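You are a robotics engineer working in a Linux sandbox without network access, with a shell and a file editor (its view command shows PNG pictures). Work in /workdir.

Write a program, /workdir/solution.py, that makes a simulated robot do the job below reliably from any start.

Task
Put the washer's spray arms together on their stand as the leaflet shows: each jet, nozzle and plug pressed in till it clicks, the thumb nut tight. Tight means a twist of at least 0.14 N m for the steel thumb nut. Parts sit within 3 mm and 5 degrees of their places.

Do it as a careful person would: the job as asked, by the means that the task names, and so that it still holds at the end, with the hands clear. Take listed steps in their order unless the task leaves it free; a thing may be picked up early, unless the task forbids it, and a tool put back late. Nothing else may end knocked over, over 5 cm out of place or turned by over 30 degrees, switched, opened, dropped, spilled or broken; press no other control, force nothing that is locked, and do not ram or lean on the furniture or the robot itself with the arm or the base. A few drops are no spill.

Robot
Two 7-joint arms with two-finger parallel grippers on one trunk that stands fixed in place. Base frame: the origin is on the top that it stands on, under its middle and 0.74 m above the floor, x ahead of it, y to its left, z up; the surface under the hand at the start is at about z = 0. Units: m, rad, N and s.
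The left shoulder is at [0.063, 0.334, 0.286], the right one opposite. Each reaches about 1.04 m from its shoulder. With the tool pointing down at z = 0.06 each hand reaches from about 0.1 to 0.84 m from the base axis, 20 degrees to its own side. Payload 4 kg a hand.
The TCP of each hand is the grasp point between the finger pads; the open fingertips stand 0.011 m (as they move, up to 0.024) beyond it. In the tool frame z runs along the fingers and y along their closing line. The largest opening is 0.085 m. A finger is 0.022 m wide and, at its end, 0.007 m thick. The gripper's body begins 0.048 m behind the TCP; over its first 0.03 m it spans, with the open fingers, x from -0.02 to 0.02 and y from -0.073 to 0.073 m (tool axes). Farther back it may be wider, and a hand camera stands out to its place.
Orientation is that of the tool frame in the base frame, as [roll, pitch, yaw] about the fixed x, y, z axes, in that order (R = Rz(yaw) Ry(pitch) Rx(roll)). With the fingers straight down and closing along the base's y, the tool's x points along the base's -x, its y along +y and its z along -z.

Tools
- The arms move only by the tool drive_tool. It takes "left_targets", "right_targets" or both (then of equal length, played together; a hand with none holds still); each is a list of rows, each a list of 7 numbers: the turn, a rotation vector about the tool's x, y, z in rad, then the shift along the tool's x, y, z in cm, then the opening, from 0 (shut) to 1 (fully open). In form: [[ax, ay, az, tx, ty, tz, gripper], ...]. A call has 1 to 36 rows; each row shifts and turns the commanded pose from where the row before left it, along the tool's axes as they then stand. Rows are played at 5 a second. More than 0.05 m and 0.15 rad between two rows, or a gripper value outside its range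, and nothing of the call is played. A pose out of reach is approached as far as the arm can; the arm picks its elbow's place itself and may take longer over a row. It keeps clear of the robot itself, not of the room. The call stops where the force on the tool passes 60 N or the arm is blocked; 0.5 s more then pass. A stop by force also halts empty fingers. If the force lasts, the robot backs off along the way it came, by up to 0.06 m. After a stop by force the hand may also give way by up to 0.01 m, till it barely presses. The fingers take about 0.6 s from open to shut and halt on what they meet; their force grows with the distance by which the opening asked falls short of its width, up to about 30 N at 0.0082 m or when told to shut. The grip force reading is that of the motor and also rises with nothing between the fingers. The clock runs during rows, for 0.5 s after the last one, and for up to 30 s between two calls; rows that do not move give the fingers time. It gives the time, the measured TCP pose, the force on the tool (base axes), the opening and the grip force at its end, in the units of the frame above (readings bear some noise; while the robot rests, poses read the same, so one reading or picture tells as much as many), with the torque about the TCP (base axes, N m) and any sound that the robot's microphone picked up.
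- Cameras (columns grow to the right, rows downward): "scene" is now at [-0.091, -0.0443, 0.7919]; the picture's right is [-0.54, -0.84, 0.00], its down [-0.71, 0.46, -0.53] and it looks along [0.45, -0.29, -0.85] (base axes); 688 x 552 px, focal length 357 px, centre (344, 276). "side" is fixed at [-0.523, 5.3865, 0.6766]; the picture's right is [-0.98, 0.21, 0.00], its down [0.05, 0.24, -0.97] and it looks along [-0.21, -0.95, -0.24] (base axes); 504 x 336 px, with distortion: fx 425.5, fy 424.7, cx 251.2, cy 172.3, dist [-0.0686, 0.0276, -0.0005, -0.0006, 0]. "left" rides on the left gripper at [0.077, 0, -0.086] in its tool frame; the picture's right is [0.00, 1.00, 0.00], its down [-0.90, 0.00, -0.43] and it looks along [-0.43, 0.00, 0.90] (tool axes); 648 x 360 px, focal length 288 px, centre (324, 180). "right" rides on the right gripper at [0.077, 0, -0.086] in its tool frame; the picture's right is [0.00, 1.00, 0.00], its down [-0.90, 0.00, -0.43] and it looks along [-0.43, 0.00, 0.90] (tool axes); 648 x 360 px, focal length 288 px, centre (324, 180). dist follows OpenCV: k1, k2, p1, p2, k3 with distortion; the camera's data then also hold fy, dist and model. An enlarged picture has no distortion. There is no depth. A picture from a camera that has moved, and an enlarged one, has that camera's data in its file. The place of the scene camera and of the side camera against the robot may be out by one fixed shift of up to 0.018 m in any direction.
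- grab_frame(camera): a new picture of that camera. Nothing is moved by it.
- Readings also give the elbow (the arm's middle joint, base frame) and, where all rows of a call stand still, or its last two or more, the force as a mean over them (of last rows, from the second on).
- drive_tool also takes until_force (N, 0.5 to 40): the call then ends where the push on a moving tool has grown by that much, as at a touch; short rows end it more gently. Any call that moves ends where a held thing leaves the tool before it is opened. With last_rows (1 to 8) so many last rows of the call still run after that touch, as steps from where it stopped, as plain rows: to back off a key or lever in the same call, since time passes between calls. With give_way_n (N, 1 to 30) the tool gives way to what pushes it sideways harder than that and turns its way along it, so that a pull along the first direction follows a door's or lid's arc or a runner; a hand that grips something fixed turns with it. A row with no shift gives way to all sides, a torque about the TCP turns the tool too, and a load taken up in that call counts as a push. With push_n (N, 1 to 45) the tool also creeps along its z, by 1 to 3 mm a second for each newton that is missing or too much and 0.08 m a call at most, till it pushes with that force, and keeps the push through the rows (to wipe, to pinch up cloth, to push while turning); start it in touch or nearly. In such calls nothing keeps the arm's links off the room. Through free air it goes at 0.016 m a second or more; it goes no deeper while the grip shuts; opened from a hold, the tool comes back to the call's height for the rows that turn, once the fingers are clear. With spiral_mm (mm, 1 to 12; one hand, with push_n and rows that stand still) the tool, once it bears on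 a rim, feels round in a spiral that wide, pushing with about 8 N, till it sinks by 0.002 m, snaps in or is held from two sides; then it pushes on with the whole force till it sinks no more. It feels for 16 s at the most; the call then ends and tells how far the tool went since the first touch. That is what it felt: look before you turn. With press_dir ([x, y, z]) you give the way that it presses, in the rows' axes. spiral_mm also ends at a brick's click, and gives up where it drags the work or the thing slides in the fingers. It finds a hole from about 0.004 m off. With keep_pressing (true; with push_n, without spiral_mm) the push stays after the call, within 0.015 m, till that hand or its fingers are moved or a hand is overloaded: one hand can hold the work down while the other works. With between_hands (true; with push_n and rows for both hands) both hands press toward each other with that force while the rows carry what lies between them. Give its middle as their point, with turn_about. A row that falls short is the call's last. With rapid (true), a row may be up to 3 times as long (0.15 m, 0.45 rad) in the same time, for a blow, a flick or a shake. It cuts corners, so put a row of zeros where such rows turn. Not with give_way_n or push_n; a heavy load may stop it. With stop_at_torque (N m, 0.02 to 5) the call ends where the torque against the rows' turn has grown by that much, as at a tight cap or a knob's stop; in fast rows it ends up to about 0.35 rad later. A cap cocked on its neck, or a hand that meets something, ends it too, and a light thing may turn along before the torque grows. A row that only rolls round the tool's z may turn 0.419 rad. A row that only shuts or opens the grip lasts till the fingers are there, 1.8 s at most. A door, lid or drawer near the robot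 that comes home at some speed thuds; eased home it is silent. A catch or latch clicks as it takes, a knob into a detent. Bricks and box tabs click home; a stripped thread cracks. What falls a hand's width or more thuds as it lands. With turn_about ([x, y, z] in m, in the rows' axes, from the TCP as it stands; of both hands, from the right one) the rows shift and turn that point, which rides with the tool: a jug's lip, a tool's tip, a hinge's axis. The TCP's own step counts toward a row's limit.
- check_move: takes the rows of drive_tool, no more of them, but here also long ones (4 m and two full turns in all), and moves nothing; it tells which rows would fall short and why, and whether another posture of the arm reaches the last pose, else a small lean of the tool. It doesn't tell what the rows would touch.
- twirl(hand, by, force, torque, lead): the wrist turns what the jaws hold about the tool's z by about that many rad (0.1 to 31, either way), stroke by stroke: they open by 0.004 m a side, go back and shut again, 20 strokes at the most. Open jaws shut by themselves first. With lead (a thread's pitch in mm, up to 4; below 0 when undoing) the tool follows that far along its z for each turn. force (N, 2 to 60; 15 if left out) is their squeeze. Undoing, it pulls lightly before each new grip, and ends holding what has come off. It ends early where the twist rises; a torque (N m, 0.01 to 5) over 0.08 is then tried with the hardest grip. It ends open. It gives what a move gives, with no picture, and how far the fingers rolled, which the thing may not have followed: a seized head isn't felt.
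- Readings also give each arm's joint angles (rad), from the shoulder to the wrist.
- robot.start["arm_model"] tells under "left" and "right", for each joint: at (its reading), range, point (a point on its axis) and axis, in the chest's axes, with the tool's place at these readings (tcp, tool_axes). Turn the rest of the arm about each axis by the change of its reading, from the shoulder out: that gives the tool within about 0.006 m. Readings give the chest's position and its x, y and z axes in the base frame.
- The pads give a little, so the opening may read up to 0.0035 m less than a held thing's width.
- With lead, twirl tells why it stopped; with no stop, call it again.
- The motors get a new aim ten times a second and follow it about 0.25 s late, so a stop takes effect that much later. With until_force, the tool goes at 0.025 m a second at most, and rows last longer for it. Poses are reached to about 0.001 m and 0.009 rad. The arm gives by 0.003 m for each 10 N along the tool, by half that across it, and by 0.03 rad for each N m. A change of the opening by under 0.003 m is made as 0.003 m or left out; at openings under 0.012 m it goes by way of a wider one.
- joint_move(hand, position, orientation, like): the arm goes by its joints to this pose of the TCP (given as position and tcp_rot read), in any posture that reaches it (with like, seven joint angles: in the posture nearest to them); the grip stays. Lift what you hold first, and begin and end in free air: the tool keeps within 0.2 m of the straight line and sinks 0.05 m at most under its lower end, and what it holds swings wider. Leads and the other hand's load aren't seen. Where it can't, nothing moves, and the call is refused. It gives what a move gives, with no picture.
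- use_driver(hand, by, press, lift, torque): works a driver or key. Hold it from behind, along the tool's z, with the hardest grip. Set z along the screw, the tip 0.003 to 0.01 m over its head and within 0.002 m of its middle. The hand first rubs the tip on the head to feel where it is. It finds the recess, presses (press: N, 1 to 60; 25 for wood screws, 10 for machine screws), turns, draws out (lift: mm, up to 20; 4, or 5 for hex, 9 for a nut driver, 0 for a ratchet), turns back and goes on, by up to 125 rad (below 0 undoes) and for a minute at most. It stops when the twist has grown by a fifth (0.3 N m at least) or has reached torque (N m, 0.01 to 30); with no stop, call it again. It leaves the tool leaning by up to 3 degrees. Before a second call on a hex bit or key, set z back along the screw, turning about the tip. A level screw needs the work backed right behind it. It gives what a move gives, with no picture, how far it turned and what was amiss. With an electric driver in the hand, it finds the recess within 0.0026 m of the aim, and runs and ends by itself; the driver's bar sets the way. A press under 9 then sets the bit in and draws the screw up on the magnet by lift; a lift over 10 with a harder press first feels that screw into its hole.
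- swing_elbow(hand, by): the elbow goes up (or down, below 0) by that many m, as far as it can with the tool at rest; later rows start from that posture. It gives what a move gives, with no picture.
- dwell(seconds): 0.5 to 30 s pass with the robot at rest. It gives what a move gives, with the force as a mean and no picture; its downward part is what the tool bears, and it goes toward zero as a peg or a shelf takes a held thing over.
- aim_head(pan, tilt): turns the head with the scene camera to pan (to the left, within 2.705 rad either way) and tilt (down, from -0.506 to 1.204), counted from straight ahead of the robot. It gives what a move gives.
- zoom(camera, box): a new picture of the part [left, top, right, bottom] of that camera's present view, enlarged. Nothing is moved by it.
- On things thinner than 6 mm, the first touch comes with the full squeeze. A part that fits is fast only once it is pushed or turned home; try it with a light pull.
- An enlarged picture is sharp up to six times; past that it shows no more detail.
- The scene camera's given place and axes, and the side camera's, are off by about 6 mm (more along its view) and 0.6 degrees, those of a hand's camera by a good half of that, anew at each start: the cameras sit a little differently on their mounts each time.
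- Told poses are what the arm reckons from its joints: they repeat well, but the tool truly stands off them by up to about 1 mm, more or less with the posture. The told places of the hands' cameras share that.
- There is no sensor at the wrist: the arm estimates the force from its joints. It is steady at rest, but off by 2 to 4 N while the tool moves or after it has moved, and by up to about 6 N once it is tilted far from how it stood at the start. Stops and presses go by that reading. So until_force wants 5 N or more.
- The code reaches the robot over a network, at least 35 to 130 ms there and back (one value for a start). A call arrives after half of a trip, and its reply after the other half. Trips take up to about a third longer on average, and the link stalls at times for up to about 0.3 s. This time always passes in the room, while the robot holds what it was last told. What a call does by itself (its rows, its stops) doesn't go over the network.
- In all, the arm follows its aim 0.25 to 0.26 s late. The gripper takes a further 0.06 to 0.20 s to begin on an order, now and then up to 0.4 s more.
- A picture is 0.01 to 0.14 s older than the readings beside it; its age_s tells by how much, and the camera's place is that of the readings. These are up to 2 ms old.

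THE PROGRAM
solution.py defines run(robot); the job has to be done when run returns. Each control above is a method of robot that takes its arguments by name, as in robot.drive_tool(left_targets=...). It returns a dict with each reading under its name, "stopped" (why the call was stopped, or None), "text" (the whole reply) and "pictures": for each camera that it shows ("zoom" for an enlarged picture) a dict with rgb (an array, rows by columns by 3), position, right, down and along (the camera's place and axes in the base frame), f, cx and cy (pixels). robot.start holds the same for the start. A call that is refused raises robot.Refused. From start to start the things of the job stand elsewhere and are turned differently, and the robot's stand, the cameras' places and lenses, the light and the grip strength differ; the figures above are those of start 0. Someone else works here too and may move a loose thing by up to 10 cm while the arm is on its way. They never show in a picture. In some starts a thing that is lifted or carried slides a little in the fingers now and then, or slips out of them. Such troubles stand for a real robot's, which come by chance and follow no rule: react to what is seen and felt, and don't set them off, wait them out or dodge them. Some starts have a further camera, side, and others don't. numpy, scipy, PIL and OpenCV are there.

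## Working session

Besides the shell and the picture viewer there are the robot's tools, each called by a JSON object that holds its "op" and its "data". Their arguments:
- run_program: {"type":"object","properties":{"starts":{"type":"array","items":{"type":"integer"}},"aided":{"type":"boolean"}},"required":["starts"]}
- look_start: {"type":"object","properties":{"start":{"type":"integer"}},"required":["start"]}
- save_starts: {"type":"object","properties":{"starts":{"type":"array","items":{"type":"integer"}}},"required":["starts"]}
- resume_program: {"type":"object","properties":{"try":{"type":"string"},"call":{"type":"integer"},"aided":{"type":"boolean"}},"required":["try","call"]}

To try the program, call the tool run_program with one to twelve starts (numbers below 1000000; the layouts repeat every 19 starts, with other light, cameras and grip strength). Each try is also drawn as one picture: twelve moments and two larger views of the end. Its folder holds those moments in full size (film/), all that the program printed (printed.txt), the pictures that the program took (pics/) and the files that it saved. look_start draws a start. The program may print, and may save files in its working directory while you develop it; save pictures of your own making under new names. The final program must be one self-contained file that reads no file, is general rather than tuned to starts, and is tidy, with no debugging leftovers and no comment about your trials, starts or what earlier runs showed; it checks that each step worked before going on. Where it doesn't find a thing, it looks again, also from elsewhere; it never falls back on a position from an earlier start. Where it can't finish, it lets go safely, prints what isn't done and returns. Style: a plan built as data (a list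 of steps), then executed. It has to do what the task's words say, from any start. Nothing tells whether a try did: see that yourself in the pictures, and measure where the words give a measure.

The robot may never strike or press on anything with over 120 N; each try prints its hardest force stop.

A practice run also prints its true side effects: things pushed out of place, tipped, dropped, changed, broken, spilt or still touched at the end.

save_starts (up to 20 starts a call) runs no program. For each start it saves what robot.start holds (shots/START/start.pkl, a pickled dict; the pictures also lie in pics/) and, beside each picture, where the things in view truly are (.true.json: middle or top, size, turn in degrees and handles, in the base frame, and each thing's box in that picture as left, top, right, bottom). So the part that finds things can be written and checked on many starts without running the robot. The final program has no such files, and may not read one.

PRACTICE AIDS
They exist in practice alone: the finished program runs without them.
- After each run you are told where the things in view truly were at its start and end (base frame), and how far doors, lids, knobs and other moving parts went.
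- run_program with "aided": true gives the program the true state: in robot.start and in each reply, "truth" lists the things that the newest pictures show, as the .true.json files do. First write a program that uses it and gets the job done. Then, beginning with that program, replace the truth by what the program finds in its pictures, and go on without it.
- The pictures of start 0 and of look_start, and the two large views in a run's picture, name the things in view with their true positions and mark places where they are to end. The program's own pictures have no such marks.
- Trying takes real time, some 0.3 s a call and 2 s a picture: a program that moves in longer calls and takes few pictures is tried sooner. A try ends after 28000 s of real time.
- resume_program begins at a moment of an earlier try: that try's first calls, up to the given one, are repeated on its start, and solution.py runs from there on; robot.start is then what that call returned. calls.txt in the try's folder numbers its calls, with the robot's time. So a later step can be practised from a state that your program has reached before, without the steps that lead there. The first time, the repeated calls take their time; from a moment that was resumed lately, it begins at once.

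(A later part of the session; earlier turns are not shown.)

```bash
cd /workdir && cat src/70_scout.py src/72_planner.py
```

```text
# ---------------------------------------------------------------- looking round

SURVEY_BOXES = ((0, 0, 396, 220), (252, 0, 648, 220))

# How a camera is held to look round: its height, how far it looks ahead of straight down, and its turn.
Gaze = namedtuple("Gaze", "height slant twist", defaults=(0.06, 0.0))
SEARCH_GAZES = [Gaze(height, slant, twist + more) for more in (0.0, 0.2)
                for height, slant, twist in ((0.42, 0.06, 0.4), (0.25, 0.8, 0.0), (0.28, 0.06, 0.0), (0.33, 0.4, 0.4))]


class Scout:
    """Takes the hands' cameras over the bench, and notes what they show."""

    def __init__(self, bench, arms):
        self.bench, self.arms = bench, arms
        self.leaflet_merit, self.searches = 0.1, 0

    def outlooks(self, arms, points, gaze):
        """Poses in which a camera looks down, each with its arm and the points that it would show."""
        pitch, ahead = gaze.height / 3.6, gaze.height * math.tan(gaze.slant)
        targets = np.unique(np.round(points[:, :2] / pitch), axis=0) * pitch
        fixed, fitted = self.bench.furniture() + [arm.foot for arm in self.arms], Solids(solids_of(self.bench.fitted))
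        for arm in arms:
            for_hand, for_links = arm.obstacles(arm.other.resting_body())
            for target, yaw in itertools.product(targets, gaze.twist + YAWS[::3]):
                axes = tool_axes(yaw, 0.21 + gaze.slant)
                pose = Pose((*(target - ahead * heading(yaw)[:2]), gaze.height) - axes @ CAMERA_MOUNT.p, axes)
                if arm.ease(pose, for_links) > 0.3 and hand_gap(pose, arm.opening, for_hand) > 0.02:
                    eye, (u, v) = pose.out(CAMERA_MOUNT.p), arm.frame_pixels(pose, points).T
                    shown = (np.abs(u - FRAME[0] / 2) < 260) & (v > 22) & (v < 198)
                    if shown.any():
                        screen = Solids(fixed + arm.link_solids(pose))
                        shown[shown] = ~screen.hide(eye, points[shown], 0.012) & ~fitted.hide(eye, points[shown], 0.003)
                        yield arm, pose, shown

    def views_of(self, points, gaze, least=0.008, arms=None):
        """Go from outlook to outlook, the most telling first, till the points are seen; yields the views of each."""
        outlooks, unseen = list(self.outlooks(arms or self.arms, points, gaze)), np.ones(len(points), bool)

        def worth(outlook):
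            arm, pose, shown = outlook
            distance, angle = arm.pose.apart(pose)
            return np.sum(shown & unseen) / (1 + 0.4 * distance + 0.08 * angle + 0.3 * (not arm.other.is_parked))

        while outlooks:
            outlooks.sort(key=worth)
            arm, pose, shown = outlooks.pop()
            if np.sum(shown & unseen) <= least * len(points):
                return
            arm.take_turn()
            if not arm.travel(pose):
                outlooks = [o for o in outlooks if o[0] is not arm or not o[1].is_near(pose, 0.15, 0.4)]
                continue
            if not arm.is_calibrated and not arm.held:
                arm.calibrate()
            if arm.is_calibrated:
                unseen &= ~shown
                yield [arm.look(box) for box in SURVEY_BOXES]

    def area(self, low=WORK_AREA[0], high=WORK_AREA[1], cell=0.04):
        """Points spread over a part of the work place, but for those under the furniture."""
        points = self.bench.stand.out(Chart(np.add(low, cell / 2), high, cell).points(0.01).reshape(-1, 3))
        solids = Solids(self.bench.furniture() + [arm.foot for arm in self.arms])
        return points[(solids.distances(points).min(0) > 0) & self.bench.holds(points)]

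    def place_stand(self):
        """Measure the stand with a hand's camera. Tells whether that worked."""
        bench = self.bench
        for twist in (0.0, 0.4):
            for views in self.views_of(self.area(-PLATE_HALF, PLATE_HALF), Gaze(0.43, twist=twist)):
                starts = scan(STAND, [bench.stand], views, (0.036, 0.036, 0), 0.003, count=3)
                stand = best_fit(STAND, starts, views, freedom((0.01, 0.01, 0.0002), (0.0003, 0.0003, 0.03)))
                if stand.support > 0.3 and stand.seen > 0.6:
                    bench.stand = flat_pose(*stand.pose.p[:2], stand.pose.yaw)
                    return True
        return False

    def place_leaflet(self, views):
        """Measure the leaflet again, if these views show it better than any before."""
        bench = self.bench
        result = best_fit(LEAFLET, [bench.stand * bench.leaflet], views,
                          freedom((0.005, 0.005, 0.0003), (0.001, 0.002, 0.015)), reaches=(10, 6, 4, 3, 2))
        if result.support > 0.65 and result.support * result.seen > self.leaflet_merit:
            behind, self.leaflet_merit = bench.stand.inverse() * result.pose, result.support * result.seen
            bench.leaflet = flat_pose(*behind.p[:2], behind.yaw)

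    def take_in(self, views, sought=None, focus=None):
        for view in views:
            Survey(view, self.bench).take_in(sought, focus)

    def survey(self, wanted):
        """Look over the work place; its rim only if parts are still missing."""
        for low, high in ((WORK_AREA[0] + 0.09, WORK_AREA[1] - 0.11), WORK_AREA):
            for views in self.views_of(self.area(low, high), Gaze(0.45), least=0.025):
                self.place_leaflet(views)
                self.take_in(views)
            if all(len(self.bench.of_kind(kind)) >= wanted.count(kind) for kind in wanted):
                return

    def calibrate(self):
        """See to it that the camera of each arm is calibrated, over the bench."""
        for arm in self.arms:
            if not arm.is_calibrated:
                self.take_in(next(self.views_of(self.area(), Gaze(0.36), arms=[arm]), []))

    def search(self, kind, count, near=None):
        """Look round a place, or else everywhere and each time in another way, till so many loose parts of a kind
        are known."""
        if near is None:
            points, gaze = self.area(cell=0.03), SEARCH_GAZES[self.searches % len(SEARCH_GAZES)]
            self.searches += 1
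        else:
            middle = self.bench.stand.into(near)[:2]
            points, gaze = self.area(middle - 0.14, middle + 0.14, 0.02), Gaze(0.36)
        for views in self.views_of(points, gaze):
            self.take_in(views, kind)
            if len(self.bench.of_kind(kind)) >= count:
                return
# ---------------------------------------------------------------- choosing arms, grasps and poses

HOVER_GAP = 0.008
DROP = 0.012  # how high over the table a part may be let go
SWEEP_LEANS = (0.0, 0.15, -0.15, 0.4, -0.4, 0.6, -0.6, -0.72, 0.8, 1.0, 1.15)
ROUNDABOUT = 20.0  # the cost of a berth from which a part has to be moved once more

# The tool goes straight from `hover` to `pose` with the fingers at `opening`; from the hover its camera sees `watch`.
# It then takes the thing by a grasp, or else sweeps it along a way. The other hand has to bear on the point `brace`.
Move = namedtuple("Move", "cost arm pose hover opening watch thing grasp way brace", defaults=((), *[None] * 4))


def seat_hover(seat):
    """How high over its seat a part is held to be lined up."""
    return seat.kind.stem + HOVER_GAP if seat.kind.form == "peg" else SPINDLE_TOP + 0.02 - seat.pose.p[2]


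def held_by(move):
    """The thing that a move takes, in the tool's frame; a plain ring's upper end is the one toward the hand."""
    kind, pose = move.thing.kind, move.pose.inverse() * move.grasp.lie
    is_upside_down = kind in (RING, SLEEVE, BUSH) and pose.R[2, 2] > 0
    return Thing(kind, pose * Pose((0.0, 0.0, kind.height), about_y(math.pi)) if is_upside_down else pose)


def manner(move):
    """A key that is the same for all moves after which an arm holds a part alike."""
    held = held_by(move)
    return move.arm, *np.round(20 * held.axis), *np.round(500 * held.pose.p)


class Planner:
    """Ranks the moves that are possible on the bench as it is known now, with the other arm at home or on post."""

    def __init__(self, bench, arms, shunned, extra=()):
        self.bench, self.shunned, self.extra = bench, shunned, list(extra)
        self.arms = [arm for arm in arms if arm.is_calibrated and arm.post is None]
        self.feet = [arm.foot for arm in arms]
        self.obstacles = {arm: arm.obstacles(arm.other.resting_body(), extra) for arm in arms}
        self.seat_costs = {}

    def journey(self, arm, pose):
        distance, angle = arm.pose.apart(pose)
        return 0.6 * min(distance, 0.3) + 0.25 * min(angle, 0.6) + 0.05 * angle + 0.4 * (not arm.other.is_parked)

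    def strain(self, move, obstacles=None):
        """What a move costs by its nearness to things and to the joints' ends; None if it cannot be made."""
        arm, (for_hand, for_links) = move.arm, obstacles or self.obstacles[move.arm]
        ease = arm.ease(move.pose, for_links)
        if ease < 0.06 or hand_gap(move.pose, move.opening, for_hand) < 0.0003:
            return None
        ease, gap = min(ease, arm.ease(move.hover, for_links)), 0.005
        if ease < 0.06 or len(move.watch) and for_hand.hide(move.hover.out(arm.mount.p), move.watch).any():
            return None
        lifted = move.pose.shifted(0.005 * unit(move.hover.p - move.pose.p))
        for pose in [lifted] + straight(lifted, move.hover, 0.012):
            gap = min(gap, hand_gap(pose, move.opening, for_hand))
            if gap < 0.0003:
                return None
        failures = sum(one.arm is arm and one.pose.is_near(move.pose, 0.02, 0.1) for one in self.shunned)
        return 3 * max(0.0, 0.4 - ease) + 200 * (0.005 - gap) + 1.5 * failures if failures < 3 else None

    def ranked(self, moves, strain=None):
        """The possible ones of the moves, the cheapest first; each is examined only when it may be next."""
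        waiting = []
        for number, move in enumerate(sorted(moves, key=lambda move: move.cost)):
            while waiting and waiting[0][0] <= move.cost:
                yield heapq.heappop(waiting)[-1]
            extra = (strain or self.strain)(move)
            if extra is not None:
                heapq.heappush(waiting, (move.cost + extra, number, move._replace(cost=move.cost + extra)))
        yield from (entry[-1] for entry in sorted(waiting))

    def best(self, moves, strain=None):
        return next((move for move in self.ranked(moves, strain)
                     if move.brace is None or move.arm.other.post or any(self.bracings(move))), None)

    # fitting

    def brace(self, seat):
        """Where the light rinse arm has to be held down, if a push on the seat would tip it over its saddle."""
        outward, saddle = (seat.pose.p - self.bench.stand.p) * LEVEL, SADDLES[1][0] / 1000
        if seat.kind is NOZZLE and np.linalg.norm(outward) > saddle:
            return seat.pose.p - outward - saddle * unit(outward)
        return None

    def seatings(self, arm, held, width, seat, from_here=True):
        """Moves that bring a held part to its seat. A peg that is already in the hand may go in a little aslant."""
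        kind, tool, tip = seat.kind, held.pose.inverse(), Pose(-seat.kind.stem * UP)
        if held.axis[2] > (-0.98 if kind is NUT else -0.5):
            return
        turns = (0.0, math.pi) if kind.form == "bar" else YAWS - yaw_and_lean(tool)[0] - seat.pose.yaw
        slants = (0.0, 0.07, -0.07) if kind.form == "peg" and from_here else (0.0,)
        watch = seat.pose.out([0.004 * heading(a) + 0.0015 * UP for a in YAWS[::6]]) if kind.form == "peg" else ()
        for angle, slant in itertools.product(turns, slants):
            goal = seat.pose * flat_pose(0, 0, angle) * tip * Pose(R=turn(slant * tool.R[:, 1])) * tip.inverse()
            pose, short = placing(held, width, goal.raised(0.25 * kind.stem), seat.pose.p[2])
            if short < (0.75 * kind.stem - 0.003 if kind.form == "peg" else 0.004):
                hover = (goal * tool).raised(seat_hover(seat))
                cost = self.journey(arm, hover) + 30 * abs(slant) if from_here else 0.0
                yield Move(cost, arm, pose, hover, width + 0.007, watch, brace=self.brace(seat))

    def seat_cost(self, move, seat):
        """What it costs to fit a part that was taken by this move; None if that cannot be done."""
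        key = manner(move)
        if key not in self.seat_costs:
            best = self.best(self.seatings(move.arm, held_by(move), move.grasp.width, seat, from_here=False))
            self.seat_costs[key] = best and best.cost
        return self.seat_costs[key]

    def touches(self, arms, point):
        """Moves that set the shut fingers just over a point."""
        for arm, yaw, lean in itertools.product(arms, YAWS, (0.0, 0.35, -0.35, 0.7, -0.7)):
            axes = tool_axes(yaw, lean)
            tip = (-np.sign(lean) * (PAD_HALF_WIDTH - 0.001), 0.0, fingertip(0.0))
            pose = Pose(point + 0.002 * UP - axes @ tip, axes)
            hover = pose.raised(0.024)
            yield Move(self.journey(arm, hover) + 1.5 * abs(lean), arm, pose, hover, 0.0)

    def presses(self, peg, seat):
        """Moves that set the shut fingers on the head of a peg that stands in its hole."""
        top = peg.pose.out((0.0, 0.0, peg.kind.height))
        return [move._replace(watch=[top + 0.002 * UP], brace=self.brace(seat)) for move in self.touches(self.arms, top)]

    def bracings(self, move):
        """The moves by which the other hand can bear on the work during a move, the cheapest first."""
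        worker = [solid for pose in (move.hover, move.pose) for solid in move.arm.body(pose, move.opening)]
        obstacles = move.arm.other.obstacles(moved(worker, Pose(), 0.015), self.extra)
        return self.ranked(self.touches([move.arm.other], move.brace), lambda touch: self.strain(touch, obstacles))

    def turnings(self, seat):
        """Moves that set the open fingers round the nut."""
        width = 2 * seat.kind.radius
        for arm, yaw in itertools.product(self.arms, YAWS):
            pose = Pose(seat.pose.p, tool_axes(yaw)).raised(0.004 + fingertip(width))
            yield Move(self.journey(arm, pose), arm, pose, pose.raised(0.036), width + 0.014)

    def viewings(self, seat):
        """Moves from which a camera shows a seat on the spindle."""
        for arm, yaw, lean in itertools.product(self.arms, YAWS, (-0.2, -0.4)):
            pose = Pose(seat.pose.p, tool_axes(yaw, lean)).at_height(SPINDLE_TOP + 0.04)
            watch = [seat.middle + (seat.kind.radius + 0.003) * heading(yaw)]
            yield Move(self.journey(arm, pose), arm, pose, pose, arm.opening, watch)

    # taking and laying down

    def picks(self, thing, source=all_grasps, from_here=True):
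        """Moves that take a thing by the grasps of a source."""
        watch = [(*thing.middle[:2], thing.points[:, 2].max() + 0.001)]
        rise = 0.09 if thing.kind.form == "bar" else 0.035
        for grasp in source(thing, self.bench.footing(thing)):
            hovers = [(0.0, grasp.pose.raised(rise))]
            if grasp.pose.R[2, 2] > -0.95:
                hovers.append((0.3, grasp.pose.shifted(-(rise + 0.01) * grasp.pose.R[:, 2])))
            for arm, (slanted, hover), (narrow, gap) in itertools.product(self.arms, hovers, ((0.0, 0.012), (0.3, 0.007))):
                cost = grasp.cost + slanted + narrow + (self.journey(arm, hover) if from_here else 0.0)
                yield Move(cost, arm, grasp.pose, hover, grasp.width + gap, watch, thing, grasp)

    def direct_pick(self, things, seat, from_here=True):
        """The best move that takes one of the things in such a way that it can be fitted at once."""
        def strain(move):
            costs = [self.seat_cost(move, seat)]
            costs += [self.strain(move)] if costs[0] is not None else []
            return None if None in costs else sum(costs)

        return self.best([move for thing in things for move in self.picks(thing, fitting_grasps, from_here)], strain)

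    def berths(self, seat, origin):
        """Free places on the table, each with the cost of going by it, where a part lies well to be fitted."""
        bench, kind, goal = self.bench, seat.kind, seat.pose.p
        solids = Solids(bench.solids() + self.extra + self.feet)
        spots = bench.stand.out(Chart(WORK_AREA[0] + 0.1, WORK_AREA[1] - 0.1, 0.04).points(0.0).reshape(-1, 3))
        spots = spots[solids.distances(spots).min(0) > 0.045]
        detours = np.linalg.norm(spots - origin, axis=1) + 1.3 * np.linalg.norm(spots - goal, axis=1)
        found = []
        for index in np.argsort(detours):
            for angle in YAWS[::2] if kind.form != "washer" else (0.0,):
                lying = resting(kind, spots[index], heading(angle), 0.0)
                thing = Thing(kind, lying if kind.form == "peg" else flat_pose(*spots[index, :2], angle))
                if solids.clearance(thing.points) > 0.025 and bench.holds(thing.points, 0.05).all():
                    pick = self.direct_pick([thing], seat, from_here=False)
                    found.append(((pick.cost if pick else ROUNDABOUT) + 2 * detours[index], thing))
            if sum(cost < ROUNDABOUT for cost, _ in found) > (25 if kind.form == "washer" else 90):
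                break
        return found

    def shut_in(self, kind):
        """The loose parts of a kind that lie too close to the extra solids to be taken with ease."""
        near = [thing for thing in self.bench.of_kind(kind) if Solids(self.extra).clearance(thing.points, 0, 0.1) < 0.1]
        picks = [self.best(self.picks(thing, from_here=False)) for thing in near]
        return [thing for thing, pick in zip(near, picks) if pick is None or pick.cost > 0.8]

    def layings(self, arm, held, width, berths, start, drop=DROP):
        """Moves that lay a held part down at one of the berths, letting go no more than `drop` over it.
        A thin ring that is held on edge is let go half tipped over, to fall flat by itself."""
        if held.kind in (RING, BUSH) and abs(held.axis[0]) > 0.9:
            held = swivelled(held, width, math.copysign(0.8, held.axis[0]))
        for cost, berth in berths:
            if held.kind.form == "washer":
                goals = [berth.pose * flat_pose(0, 0, angle) for angle in YAWS[::3]]
            else:
                goals = rolled(held, berth.pose) if berth.is_lying else [berth.pose]
            for goal in goals:
                pose, short = placing(held, width, goal.raised(0.0003), 0.0)
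                if short < drop:
                    yield Move(cost + 0.15 * start.apart(pose)[1] + 600 * short, arm, pose, pose.raised(0.03),
                               width + 0.01, (), Thing(held.kind, goal))

    def shifting_pick(self, things, berths, source=all_grasps):
        """The best move that takes one of the things in such a way that it can be laid down at a berth; where that
        can be, right down and at a berth from which it can be fitted."""
        ranked = self.ranked(move for thing in things for move in self.picks(thing, source))
        handy = [berth for berth in berths if berth[0] < ROUNDABOUT]
        for moves, usable, drop in zip(itertools.tee(ranked, 3), (handy, handy, berths), (0.003, DROP, DROP)):
            tried = set()
            for move in moves:
                if manner(move) not in tried:
                    if self.best(self.layings(move.arm, held_by(move), move.grasp.width, usable, move.pose, drop)):
                        return move
                    tried.add(manner(move))
        return None

    def free_ways(self, thing):
        """The ways along which a thing, which this planner does not know of, may be pushed to where it can be taken."""
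        solids = Solids(self.bench.solids() + self.extra + self.feet)
        body = thing.points[thing.points[:, 2] > thing.foot + 0.003]
        least = min(0.0, solids.clearance(body) - 0.001)
        for angle in YAWS[::2]:
            for length in np.arange(0.015, 0.15, 0.015):
                after = Thing(thing.kind, thing.pose.shifted(length * heading(angle)))
                if solids.clearance(body + length * heading(angle)) < least or not self.bench.holds(after.middle):
                    break
                if length > 0.025 and solids.clearance(after.points + 0.01 * UP) > 0.008:
                    if any(self.strain(move) is not None for move in self.picks(after, from_here=False)):
                        yield (length + 0.015) * heading(angle)
                        break

    def sweeps(self, thing, ways):
        """Moves that set the shut fingers behind a thing, to push it along one of the ways; best with a flat side."""
        level, top, fingers = self.bench.level_under(thing), thing.points[:, 2].max(), hand_balls(0)[0][0]
        middle = (thing.points.min(0) + thing.points.max(0)) / 2
        for yaw, lean in itertools.product(YAWS, SWEEP_LEANS):
            over = pinch(middle, level + 0.002, yaw, lean, 0.0)
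            tips = over.out(fingers)
            tips = tips[tips[:, 2] < top + 0.002]
            for way, aside in itertools.product(ways, (0.0, 0.007, -0.007)):
                along, across = unit(way), cross(UP, unit(way))
                foremost = tips[tips @ along > (tips @ along).max() - 0.003].mean(0)
                pose = over.shifted(((thing.points @ along).min() - (tips @ along).max() - 0.004) * along
                                    + ((middle - foremost) @ across + aside) * across)
                skew = abs(math.sin(2 * (yaw - math.atan2(way[1], way[0]))))
                cost = 20 * np.linalg.norm(way) + abs(lean) + 50 * abs(aside) + 2 * skew
                for arm, hover in itertools.product(self.arms, (pose.raised(0.035), pose.shifted(-0.045 * pose.R[:, 2]))):
                    yield Move(cost + self.journey(arm, hover), arm, pose, hover, 0.0, [(*middle[:2], top + 0.001)],
                               thing, way=way)

    def freeing_sweep(self, thing):
        """The best move that pushes a thing which no grasp reaches to where one does."""
        with self.bench.without(thing):
            others = Planner(self.bench, self.arms, self.shunned, self.extra)
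            ways = list(others.free_ways(thing))

        def strain(move):
            end, (for_hand, for_links) = move.pose.shifted(move.way), others.obstacles[move.arm]
            is_free = all(hand_gap(pose, 0.0, for_hand) > 0.0005 for pose in straight(move.pose, end, 0.008))
            return self.strain(move) if is_free and move.arm.ease(end, for_links) > 0.06 else None

        return self.best(self.sweeps(thing, ways), strain)

    def way_out(self, things, berths):
        """The best move that gets one of the things out of a tight spot: a pick, or else a sweep."""
        small = [thing for thing in things if thing.kind.form != "bar"]
        return (self.shifting_pick(things, berths) or self.shifting_pick(small, berths, tight_grasps)
                or next(filter(None, map(self.freeing_sweep, small)), None))
```

```bash
cd /workdir && cat src/80_fitter.py
```

```text
# ---------------------------------------------------------------- handling the parts

TOUCH, PRESS, HOLD_DOWN = 8.0, 26.0, 5.0
CATCH = 2000.0  # what a peg's catch resists with, in N for each m of depth
NUT_TORQUE, NUT_PITCH = 0.25, 1.25
HOME = 0.0035  # how high over its seat a picture may show a part that is home


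class Fitter:
    """Takes parts, lays them down, and fits them."""

    def __init__(self, bench, arms, scout):
        self.bench, self.arms, self.scout = bench, arms, scout
        self.shunned = []
        self.placed = None
        self.clicks_before = self.misses = 0

    def planner(self, extra=()):
        return Planner(self.bench, self.arms, self.shunned, list(extra) + solids_of(filter(None, [self.placed])))

    @property
    def holder(self):
        return next((arm for arm in self.arms if arm.held), None)

    def arrive(self, move, opening):
        """Go to a move's hover; a move to which there is no way is shunned from then on."""
        arrived = move.arm.travel(move.hover, opening, solids_of(filter(None, [self.placed])))
        arrived = arrived and (move.brace is None or self.hold_down(move)) and move.arm.can_slide(move.pose)
        if not arrived:
            self.shunned += [move] * 3
        return arrived

    def approach(self, move, opening=None):
        move.arm.take_turn()
        return self.arrive(move, opening)

    def reach(self, choose, what):
        """Go to the hover of the best move to which there is a way."""
        for _ in range(8):
            move = choose()
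            if move is None:
                break
            if self.approach(move, None if move.arm.held else move.opening):
                return move
        raise Setback(f"there is no way to {what}")

    def hold_down(self, move):
        """Have the other hand bear on the work for a move whose arm is at its hover. Tells whether it does."""
        helper = move.arm.other
        if helper.post:
            return True
        touches = itertools.islice(self.planner().bracings(move), 5)
        touch = next((touch for touch in touches if self.arrive(touch, 0.0)), None)
        if touch is None:
            return False
        helper.post = touch.pose
        helper.move([touch.pose.raised(0.004), touch.pose.raised(0.002)])
        for sunk, load in helper.bear_down(touch.pose.into(move.brace), lambda gone, load: np.zeros(3), 0.0):
            if load > HOLD_DOWN or sunk > 0.009:
                break
        if load <= HOLD_DOWN:
            raise Setback("the spray arm is not felt where it is to be held down")
        return True

    def let_up(self):
        """Lift the hand that holds the work down."""
        for arm in self.arms:
            if arm.post:
                above, arm.post = arm.post.raised(0.024), None
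                arm.slide(above, 0.015)

    # taking and laying down

    def fetch(self, choose, what):
        """Go to the part that `choose` names, look at it closely, and take it once the picture bears it out;
        one that is partly hidden from close by counts as borne out once a second look round has shown it there."""
        bench, fresh, refound, last = self.bench, [], [], None
        for _ in range(10):
            move = choose()
            if move is None:
                break
            arm, thing, before = move.arm, move.thing, list(bench.loose)
            is_confirmed = thing in fresh and arm is last.arm and move.pose.is_near(last.pose, 0.02, 0.45)
            if not self.approach(move, move.opening):
                continue
            if not is_confirmed:
                self.scout.take_in([arm.look_at(thing.points, 0.03)], thing.kind, None if thing in refound else thing)
            elif move.grasp:
                return self.grip(move)
            else:
                self.sweep(move)
            fresh, last = [one for one in bench.loose if one not in before] + refound, move
            count = sum(one.kind is thing.kind for one in before)
            if len(bench.of_kind(thing.kind)) < count:
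                self.scout.search(thing.kind, count, thing.middle)
                refound = [one for one in bench.loose if np.linalg.norm(one.middle - thing.middle) < 0.005]
                self.shunned += [move] * len(refound)
        raise Setback(f"there is no way to take {what}")

    def sweep(self, move):
        arm = move.arm
        if arm.feel(move.pose, TOUCH) > 0.004:
            self.give_up(move, f"the fingers met something by the {move.thing.kind.name}")
        self.bench.loose.remove(move.thing)
        arm.feel(move.pose.shifted(move.way), TOUCH)
        arm.slide(move.pose, 0.015)
        arm.slide(move.hover)

    def grip(self, move):
        arm, name = move.arm, move.thing.kind.name
        if arm.feel(move.pose, TOUCH) > 0.004:
            self.give_up(move, f"the fingers met something by the {name}")
        arm.set_grip(0.0)
        if not -0.0045 < arm.width - move.grasp.width < 0.003:
            arm.set_grip(move.opening)
            self.give_up(move, f"the fingers did not close on the {name}")
        arm.held, arm.opening = held_by(move), move.grasp.width
        self.bench.loose.remove(move.thing)
        if not self.draw_off(arm):
            arm.lift(0.03 * unit(move.hover.p - move.pose.p))
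        return arm

    def draw_off(self, arm):
        """Lift a held part clear of the spindle. Tells whether it was on it."""
        part = Thing(arm.held.kind, arm.pose * arm.held.pose)
        is_threaded = self.bench.is_on_spindle(part)
        if is_threaded:
            arm.slide(arm.pose.raised(max(0.015, SPINDLE_TOP + 0.02 - part.foot)), 0.015)
        return is_threaded

    def give_up(self, move, reason):
        self.shunned.append(move)
        move.arm.slide(move.hover)
        raise Setback(reason)

    def lay_down(self, arm, berths):
        """Lay the held part down at a berth; a little aslant, if it has so swivelled that there is no other way."""
        def choose():
            planner, holds = self.planner(), (swivelled(arm.held, arm.opening, pitch) for pitch in (0.0, 0.3, -0.3))
            moves = (planner.best(planner.layings(arm, held, arm.opening, berths, arm.pose)) for held in holds)
            return next(filter(None, moves), None)

        move = self.reach(choose, f"lay down the {arm.held.kind.name}")
        arm.feel(move.pose, TOUCH)
        arm.held = None
        self.bench.loose.append(move.thing)
        arm.set_grip(move.opening)
        arm.slide(move.hover)

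    def take(self, seat):
        """Get a part for a seat into a hand that can fit it; by way of the table where it lies awkwardly.
        One that has fallen on a spray arm comes first."""
        bench, kind = self.bench, seat.kind

        @functools.lru_cache(maxsize=1)
        def berths():
            return self.planner().berths(seat, self.holder.pose.p if self.holder else bench.of_kind(kind)[0].middle)

        def best_for(things):
            planner = self.planner()
            direct = planner.direct_pick(things, seat)
            least = min((cost for cost in planner.seat_costs.values() if cost is not None), default=0.0)
            if not things or direct and direct.cost < least + (4.0 if kind.form == "bar" else 2.6):
                return direct
            return (planner.shifting_pick(things, berths()) or direct) if direct else planner.way_out(things, berths())

        def choose():
            on_stand = [thing for thing in bench.of_kind(kind) if thing.foot > FLANGE_TOP]
            return best_for(on_stand) or best_for(bench.of_kind(kind))

        for _ in range(4):
            if choose() is None:
                self.shunned = []
                self.scout.search(kind, len(bench.of_kind(kind)) + 1)
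            if not bench.of_kind(kind):
                raise Setback(f"no {kind.name} is to be seen")
            arm, planner = self.fetch(choose, f"the {kind.name}"), self.planner()
            if planner.best(planner.seatings(arm, arm.held, arm.opening, seat)):
                return arm
            self.lay_down(arm, berths())
        raise Setback(f"the {kind.name} cannot be held so that it fits")

    # fitting

    def sight(self, arm, seat):
        """Take a picture of the held part and its seat, and note how the part lies in the fingers.
        Gives the view and the seat's pose in it, which is None unless both showed well."""
        mouth = seat.pose.p + UP * (0.0 if seat.kind.form == "peg" else seat_hover(seat) - 0.04)
        view = arm.look_at(np.vstack([arm.pose.out(arm.held.points), mouth]), 0.009)
        hold = measure_hold(arm, view)
        if hold.support > 0.3:
            arm.held = Thing(seat.kind, hold.pose)
        view.screen = arm.screen()
        shown = measure_seat(self.bench, view, seat)
        if seat.kind.form == "peg":
            rim = measure_hole(self.bench, view, Thing(seat.kind, arm.pose * arm.held.pose), shown.pose)
            shown = rim if rim.support > 0.7 and rim.seen > 0.12 else shown
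        return view, shown.pose if hold.support > 0.3 and shown.support > 0.25 else None

    def line_up(self, arm, seat):
        """Bring the held part over its seat, till a picture of both shows it there. Gives the move that is left."""
        kind, error, shown = seat.kind, Pose(), None
        for _ in range(8):
            planner = self.planner()
            move = planner.best(planner.seatings(arm, arm.held, arm.opening, seat))
            if move is None:
                break
            move = move._replace(pose=error * move.pose, hover=error * move.hover)
            is_lined_up = shown and arm.pose.is_near(move.hover, 0.002, 0.02 if kind.form == "bar" else 0.05)
            if not self.approach(move):
                continue
            if is_lined_up:
                return move
            shown = self.sight(arm, seat)[1]
            if shown:
                turned = about_z(wrap(shown.yaw - seat.pose.yaw) * (kind.form == "bar"))
                error = Pose(shown.p, turned) * Pose(-seat.pose.p)
            else:
                self.shunned.append(move)
        raise Setback(f"the {kind.name} could not be lined up")

    def push_course(self, seat, depth, straighten=0.0):
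        """Where the head of a peg that is `depth` in its hole has to go sideways under a push: onto the hole's axis,
        and outward as the wash arm tips over its saddle."""
        outward = (seat.pose.p - self.bench.stand.p) * LEVEL
        distance, _, saddle_height = np.array(SADDLES[0][:3]) / 1000
        lever, height = np.linalg.norm(outward) - distance - SADDLE_HALF, seat.pose.p[2] + 0.019 - saddle_height

        def course(gone, load):
            dip = gone - max(min(load / CATCH, 0.7 * seat.kind.stem) - depth, 0.0) - 0.0004
            tilt = np.clip(dip / lever, 0.0, 0.09) if lever > 0.015 else 0.0
            return straighten * min(load / 6, 1.0) + tilt * height * unit(outward)

        return course

    def sound(self, arm, seat):
        """With the held peg's tip resting on the spray arm, a picture leaves no doubt about its distance.
        Gives the tool's pose that has the tip in the hole's mouth, or None."""
        with arm.under_load():
            view, shown = self.sight(arm, seat)
            tool = arm.pose
        if shown is None:
            return None
        tip = (tool * arm.held.pose).out((0.0, 0.0, -seat.kind.stem))
        on_arm = view.on_plane(view.pixels(tip), shown.p[2])
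        arm.held = Thing(seat.kind, arm.held.pose.shifted(tool.R.T @ (on_arm - tip)))
        return tool.shifted(shown.p - on_arm) if np.linalg.norm(shown.p - on_arm) < 0.008 else None

    def insert(self, arm, move, seat):
        """Set the held peg down on its hole's rim to find the way in, and push it in till it sticks.
        Gives its height over the seat, or None."""
        kind, gap = seat.kind, 0.0015
        mouth = move.hover.shifted(0.0035 * unit(move.hover.R[:, 1] * LEVEL) - HOVER_GAP * UP)
        for attempt in range(4):
            arm.move([arm.pose.at_height(mouth.p[2] + gap + 0.002), mouth.raised(gap + 0.002), mouth.raised(gap)])
            for sunk, load in arm.bear_down(arm.held.middle, self.push_course(seat, 0.0), 0.0):
                is_on_rim = load > 3.5 and sunk - gap < (0.0005 if attempt else 0.004)
                if is_on_rim or load > 11.5 or sunk - gap > 0.009 or self.clicks > self.clicks_before:
                    break
            if not is_on_rim:
                depth = self.depth_in_hole(arm, sunk - gap)
                return kind.stem - min(depth, load / CATCH) if depth > 0.002 else None
            mouth = self.sound(arm, seat)
            if mouth is None:
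                break
        return None

    def depth_in_hole(self, arm, sunk):
        """How deep the held peg is in, from how far the tool has sunk and how far it has given way in the fingers."""
        held = arm.held
        with arm.under_load():
            hold = measure_hold(arm, arm.look_at(arm.pose.out(held.points), 0.009), solids_of(self.bench.fitted))
        if hold.support < 0.5:
            return sunk
        arm.held, tip = Thing(held.kind, hold.pose), -held.kind.stem * UP
        is_upright = (arm.pose * hold.pose).R[2, 2] > 0.935
        return (sunk - arm.pose.R[2] @ (hold.pose.out(tip) - held.pose.out(tip))) * is_upright

    def thread(self, arm, move, seat):
        """Lower the held part on the spindle, till it is so low that it may be let go. Gives its height, or None."""
        kind = seat.kind
        for offset in (0.0, 0.0016, -0.0016):
            aside = offset * heading(yaw_and_lean(move.pose)[0])
            arm.slide(arm.pose.at_height(move.hover.p[2] - 0.012))
            arm.slide(move.hover.shifted(aside - 0.015 * UP))
            for _ in range(1 if kind is NUT else 2):
                arm.feel(move.pose.shifted(aside * (kind is NUT)), TOUCH, 0.002 if kind is NUT else 0.005)
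                height = seat_hover(seat) + arm.measured().p[2] - move.hover.p[2]
                if height < (0.0065 if kind.form == "bar" else 0.0098 if kind is NUT else 0.0115):
                    return height
        return None

    def put(self, arm, seat):
        """Leave the held part in its hole or on the spindle."""
        kind, self.clicks_before = seat.kind, self.clicks
        move = self.line_up(arm, seat)
        height = (self.insert if kind.form == "peg" else self.thread)(arm, move, seat)
        if height is None:
            arm.slide(arm.pose.at_height(move.hover.p[2]))
            self.shunned.append(move)
            raise Setback(f"the {kind.name} does not go in")
        self.placed, arm.held = Thing(kind, seat.pose.raised(max(height, 0.0))), None
        arm.set_grip(move.opening)
        arm.slide(arm.pose.at_height(move.hover.p[2] + 0.012 * (kind.form == "peg")))

    def gauge(self, arm, seat):
        """Look at the placed part; gives its pose as it shows, the seat's, and how high it stands over its seat.
        It counts as lost once it has not shown from three sides."""
        kind = seat.kind
        most = kind.stem + 0.002 if kind.form == "peg" else 0.016
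        view = arm.look_at(np.vstack([seat.points, seat.points + most * UP]), 0.018)
        result, shown, height = measure_seated(self.bench, view, seat, most)
        if result.support * min(1.0, result.seen / 0.3) > 0.35:
            self.placed, self.misses = Thing(kind, seat.pose.raised(max(height, 0.0))), 0
            return result.pose, shown, height
        toppled = kind.form == "peg" and measure_toppled(view, seat)
        if toppled and toppled.support > 0.45:
            self.pull_out(Thing(kind, toppled.pose), seat)
            raise Setback(f"the {kind.name} has keeled over")
        self.shun_view(arm)
        self.misses += 1
        if self.misses == 3:
            self.placed, self.misses, self.shunned = None, 0, []
            self.let_up()
            self.scout.search(kind, len(self.bench.of_kind(kind)) + 1, seat.pose.p)
        raise Setback(f"the {kind.name} does not show in its place")

    def shun_view(self, arm):
        """See to it that the next look is taken from another side."""
        self.shunned += [Move(0.0, arm, Pose(arm.pose.p, about_z(angle) @ arm.pose.R).raised(-0.015), None, 0.0)
                         for angle in np.linspace(-0.5, 0.5, 7)]

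    def pull_out(self, thing, seat):
        """Take back a part that sits askew in its hole or on the spindle; till it is held, it counts as placed."""
        placed, self.placed = self.placed, None
        self.bench.loose.append(thing)
        try:
            berths = self.planner().berths(seat, seat.pose.p)
            self.grip(self.reach(lambda: self.planner().shifting_pick([thing], berths), f"take out the {seat.kind.name}"))
        finally:
            if thing in self.bench.loose:
                self.bench.loose.remove(thing)
                self.placed = placed

    def press(self, seat):
        """Press the placed peg with the shut fingers till it clicks; where it binds, rock it under the load.
        Tells whether it has clicked and feels home."""
        def choose():
            planner = self.planner()
            return planner.best(planner.presses(self.placed, seat))

        move, crown = self.reach(choose, f"press the {seat.kind.name}"), (0.0, 0.0, seat.kind.height)
        arm, planned, has_clicked = move.arm, self.placed.pose.out(crown), self.clicks > self.clicks_before
        peg, shown, height = self.gauge(arm, seat)
        straighten = np.clip((shown.p - peg.out(crown)) * LEVEL, -0.002, 0.002)
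        touch = move.pose.shifted(peg.out(crown) - planned).raised(-0.002)
        arm.move([touch.raised(0.005), touch.raised(0.003)])
        course = self.push_course(seat, seat.kind.stem - height, straighten)
        tip = move.pose.into(planned + 0.002 * UP)
        for sunk, load in arm.bear_down(tip, course, 0.6):
            is_done = load > 7 if has_clicked else self.clicks > self.clicks_before
            if is_done or load > PRESS or sunk > height + 0.013:
                break
        pressed = arm.pose
        for radius in (0.0015, 0.003, 0.0045):
            if self.clicks == self.clicks_before and load > PRESS:
                arm.move([pressed.shifted(radius * heading(angle)) for angle in YAWS[::2]] + [pressed])
        felt = arm.measured().out(tip)[2] - shown.out(crown)[2]
        arm.slide(touch.raised(0.026), 0.015)
        return self.clicks > self.clicks_before and felt < 0.0025

    def twirl(self, arm, place, by):
        """Turn the nut for some strokes, with the tool set upright at a place."""
        arm.slide(Pose(place, tool_axes(yaw_and_lean(arm.pose)[0])), 0.015)
        reply = arm.call("twirl", hand=arm.side, by=by, force=20.0, torque=NUT_TORQUE * (1 if by > 0 else 3),
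                         lead=math.copysign(NUT_PITCH, by))
        arm.resume()
        arm.grip = arm.opening = arm.width
        return reply

    def tighten(self, seat):
        """Turn the placed nut till it goes no further under the torque. Tells whether it is then home."""
        move = self.reach(lambda: self.planner().best(self.planner().turnings(seat)), "turn the thumb nut")
        arm, is_tight = move.arm, False
        place = move.pose.p + (self.gauge(arm, seat)[1].p - seat.pose.p) * LEVEL
        for _ in range(8):
            reply = self.twirl(arm, place, 31.0)
            is_tight = "torque asked" in (reply["stopped"] or "") and reply.get("fingers rolled", 0.0) < 1.5
            if is_tight:
                break
        arm.slide(arm.pose.at_height(move.hover.p[2]))
        if self.gauge(arm, seat)[-1] < HOME:
            return is_tight
        self.undo(arm, place, seat)
        return False

    def undo(self, arm, place, seat):
        """Turn back a nut that has stuck on its way down, and take it off."""
        for _ in range(4):
            self.twirl(arm, place + 0.004 * UP, -31.0)
            if arm.width < 2 * NUT.radius + 0.003:
                self.placed, arm.grip = None, 0.0
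                arm.held = Thing(NUT, Pose((0.0, 0.0, fingertip(arm.width)), TOOL_DOWN))
                break
        arm.slide(arm.pose.at_height(place[2] + 0.04), 0.015)

    def check(self, seat, arm):
        """Tell from a slanting view whether the placed part is home on the spindle. It is taken back once it has
        shown too high from three sides."""
        def choose():
            planner = self.planner()
            return planner.best(planner.viewings(seat))

        for _ in range(3):
            if arm is None or unit(arm.pose.out(arm.mount.p) - seat.middle)[2] > 0.95:
                arm = self.reach(choose, f"see the {seat.kind.name}").arm
            pose, _, height = self.gauge(arm, seat)
            if height < HOME:
                return True
            self.shun_view(arm)
            arm = None
        self.pull_out(Thing(seat.kind, pose), seat)
        return False

    @property
    def clicks(self):
        return sum(arm.clicks for arm in self.arms)

    def fit_part(self, seat):
        kind, arm = seat.kind, None
        self.recover(seat, is_due=True)
        try:
            if self.placed is None:
                arm = self.take(seat)
                self.put(arm, seat)
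            is_home = self.press(seat) if kind.form == "peg" else self.tighten(seat) if kind is NUT else self.check(seat, arm)
        finally:
            self.let_up()
        if not is_home:
            raise Setback(f"the {kind.name} is not home")
        self.placed, self.shunned = None, []
        self.bench.fitted.append(seat)

    def recover(self, seat, is_due=False):
        """Empty the hands after a setback. A part that was due and was lost by its seat may have dropped onto it."""
        arm = self.holder
        if arm is None:
            return
        part = Thing(arm.held.kind, arm.pose * arm.held.pose)
        arm.set_grip(0.0)
        if arm.width > 0.003:
            if not self.draw_off(arm):
                arm.slide(arm.pose.raised(0.015), 0.015)
            self.lay_down(arm, self.planner().berths(Thing(part.kind, seat.pose), part.middle))
            return
        print(f"the {part.kind.name} has slipped from the fingers")
        arm.held, arm.opening = None, 0.0
        if is_due and np.linalg.norm((part.pose.p - seat.pose.p) * LEVEL) < 0.012:
            self.placed = seat
        else:
            self.scout.search(part.kind, len(self.bench.of_kind(part.kind)) + 1, part.middle)

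    def let_go(self, seat):
        """Empty the hands for good: at a berth, or else on whatever lies below."""
        try:
            self.recover(seat)
        except Setback:
            arm = self.holder
            if arm is not None:
                arm.feel(arm.pose.at_height(0.0), TOUCH)
                arm.held = None
                arm.set_grip(arm.opening + 0.01)
                arm.slide(arm.pose.raised(0.04))

    def free(self, seat, future):
        """Move away the parts for a seat that the solids yet to come would shut in."""
        def shut_in():
            return self.planner(future).shut_in(seat.kind)

        self.recover(seat)
        for _ in self.bench.of_kind(seat.kind):
            if shut_in():
                berths = self.planner(future).berths(seat, shut_in()[0].middle)
                arm = self.fetch(lambda: self.planner().way_out(shut_in(), berths), f"the {seat.kind.name}")
                self.lay_down(arm, berths)
```

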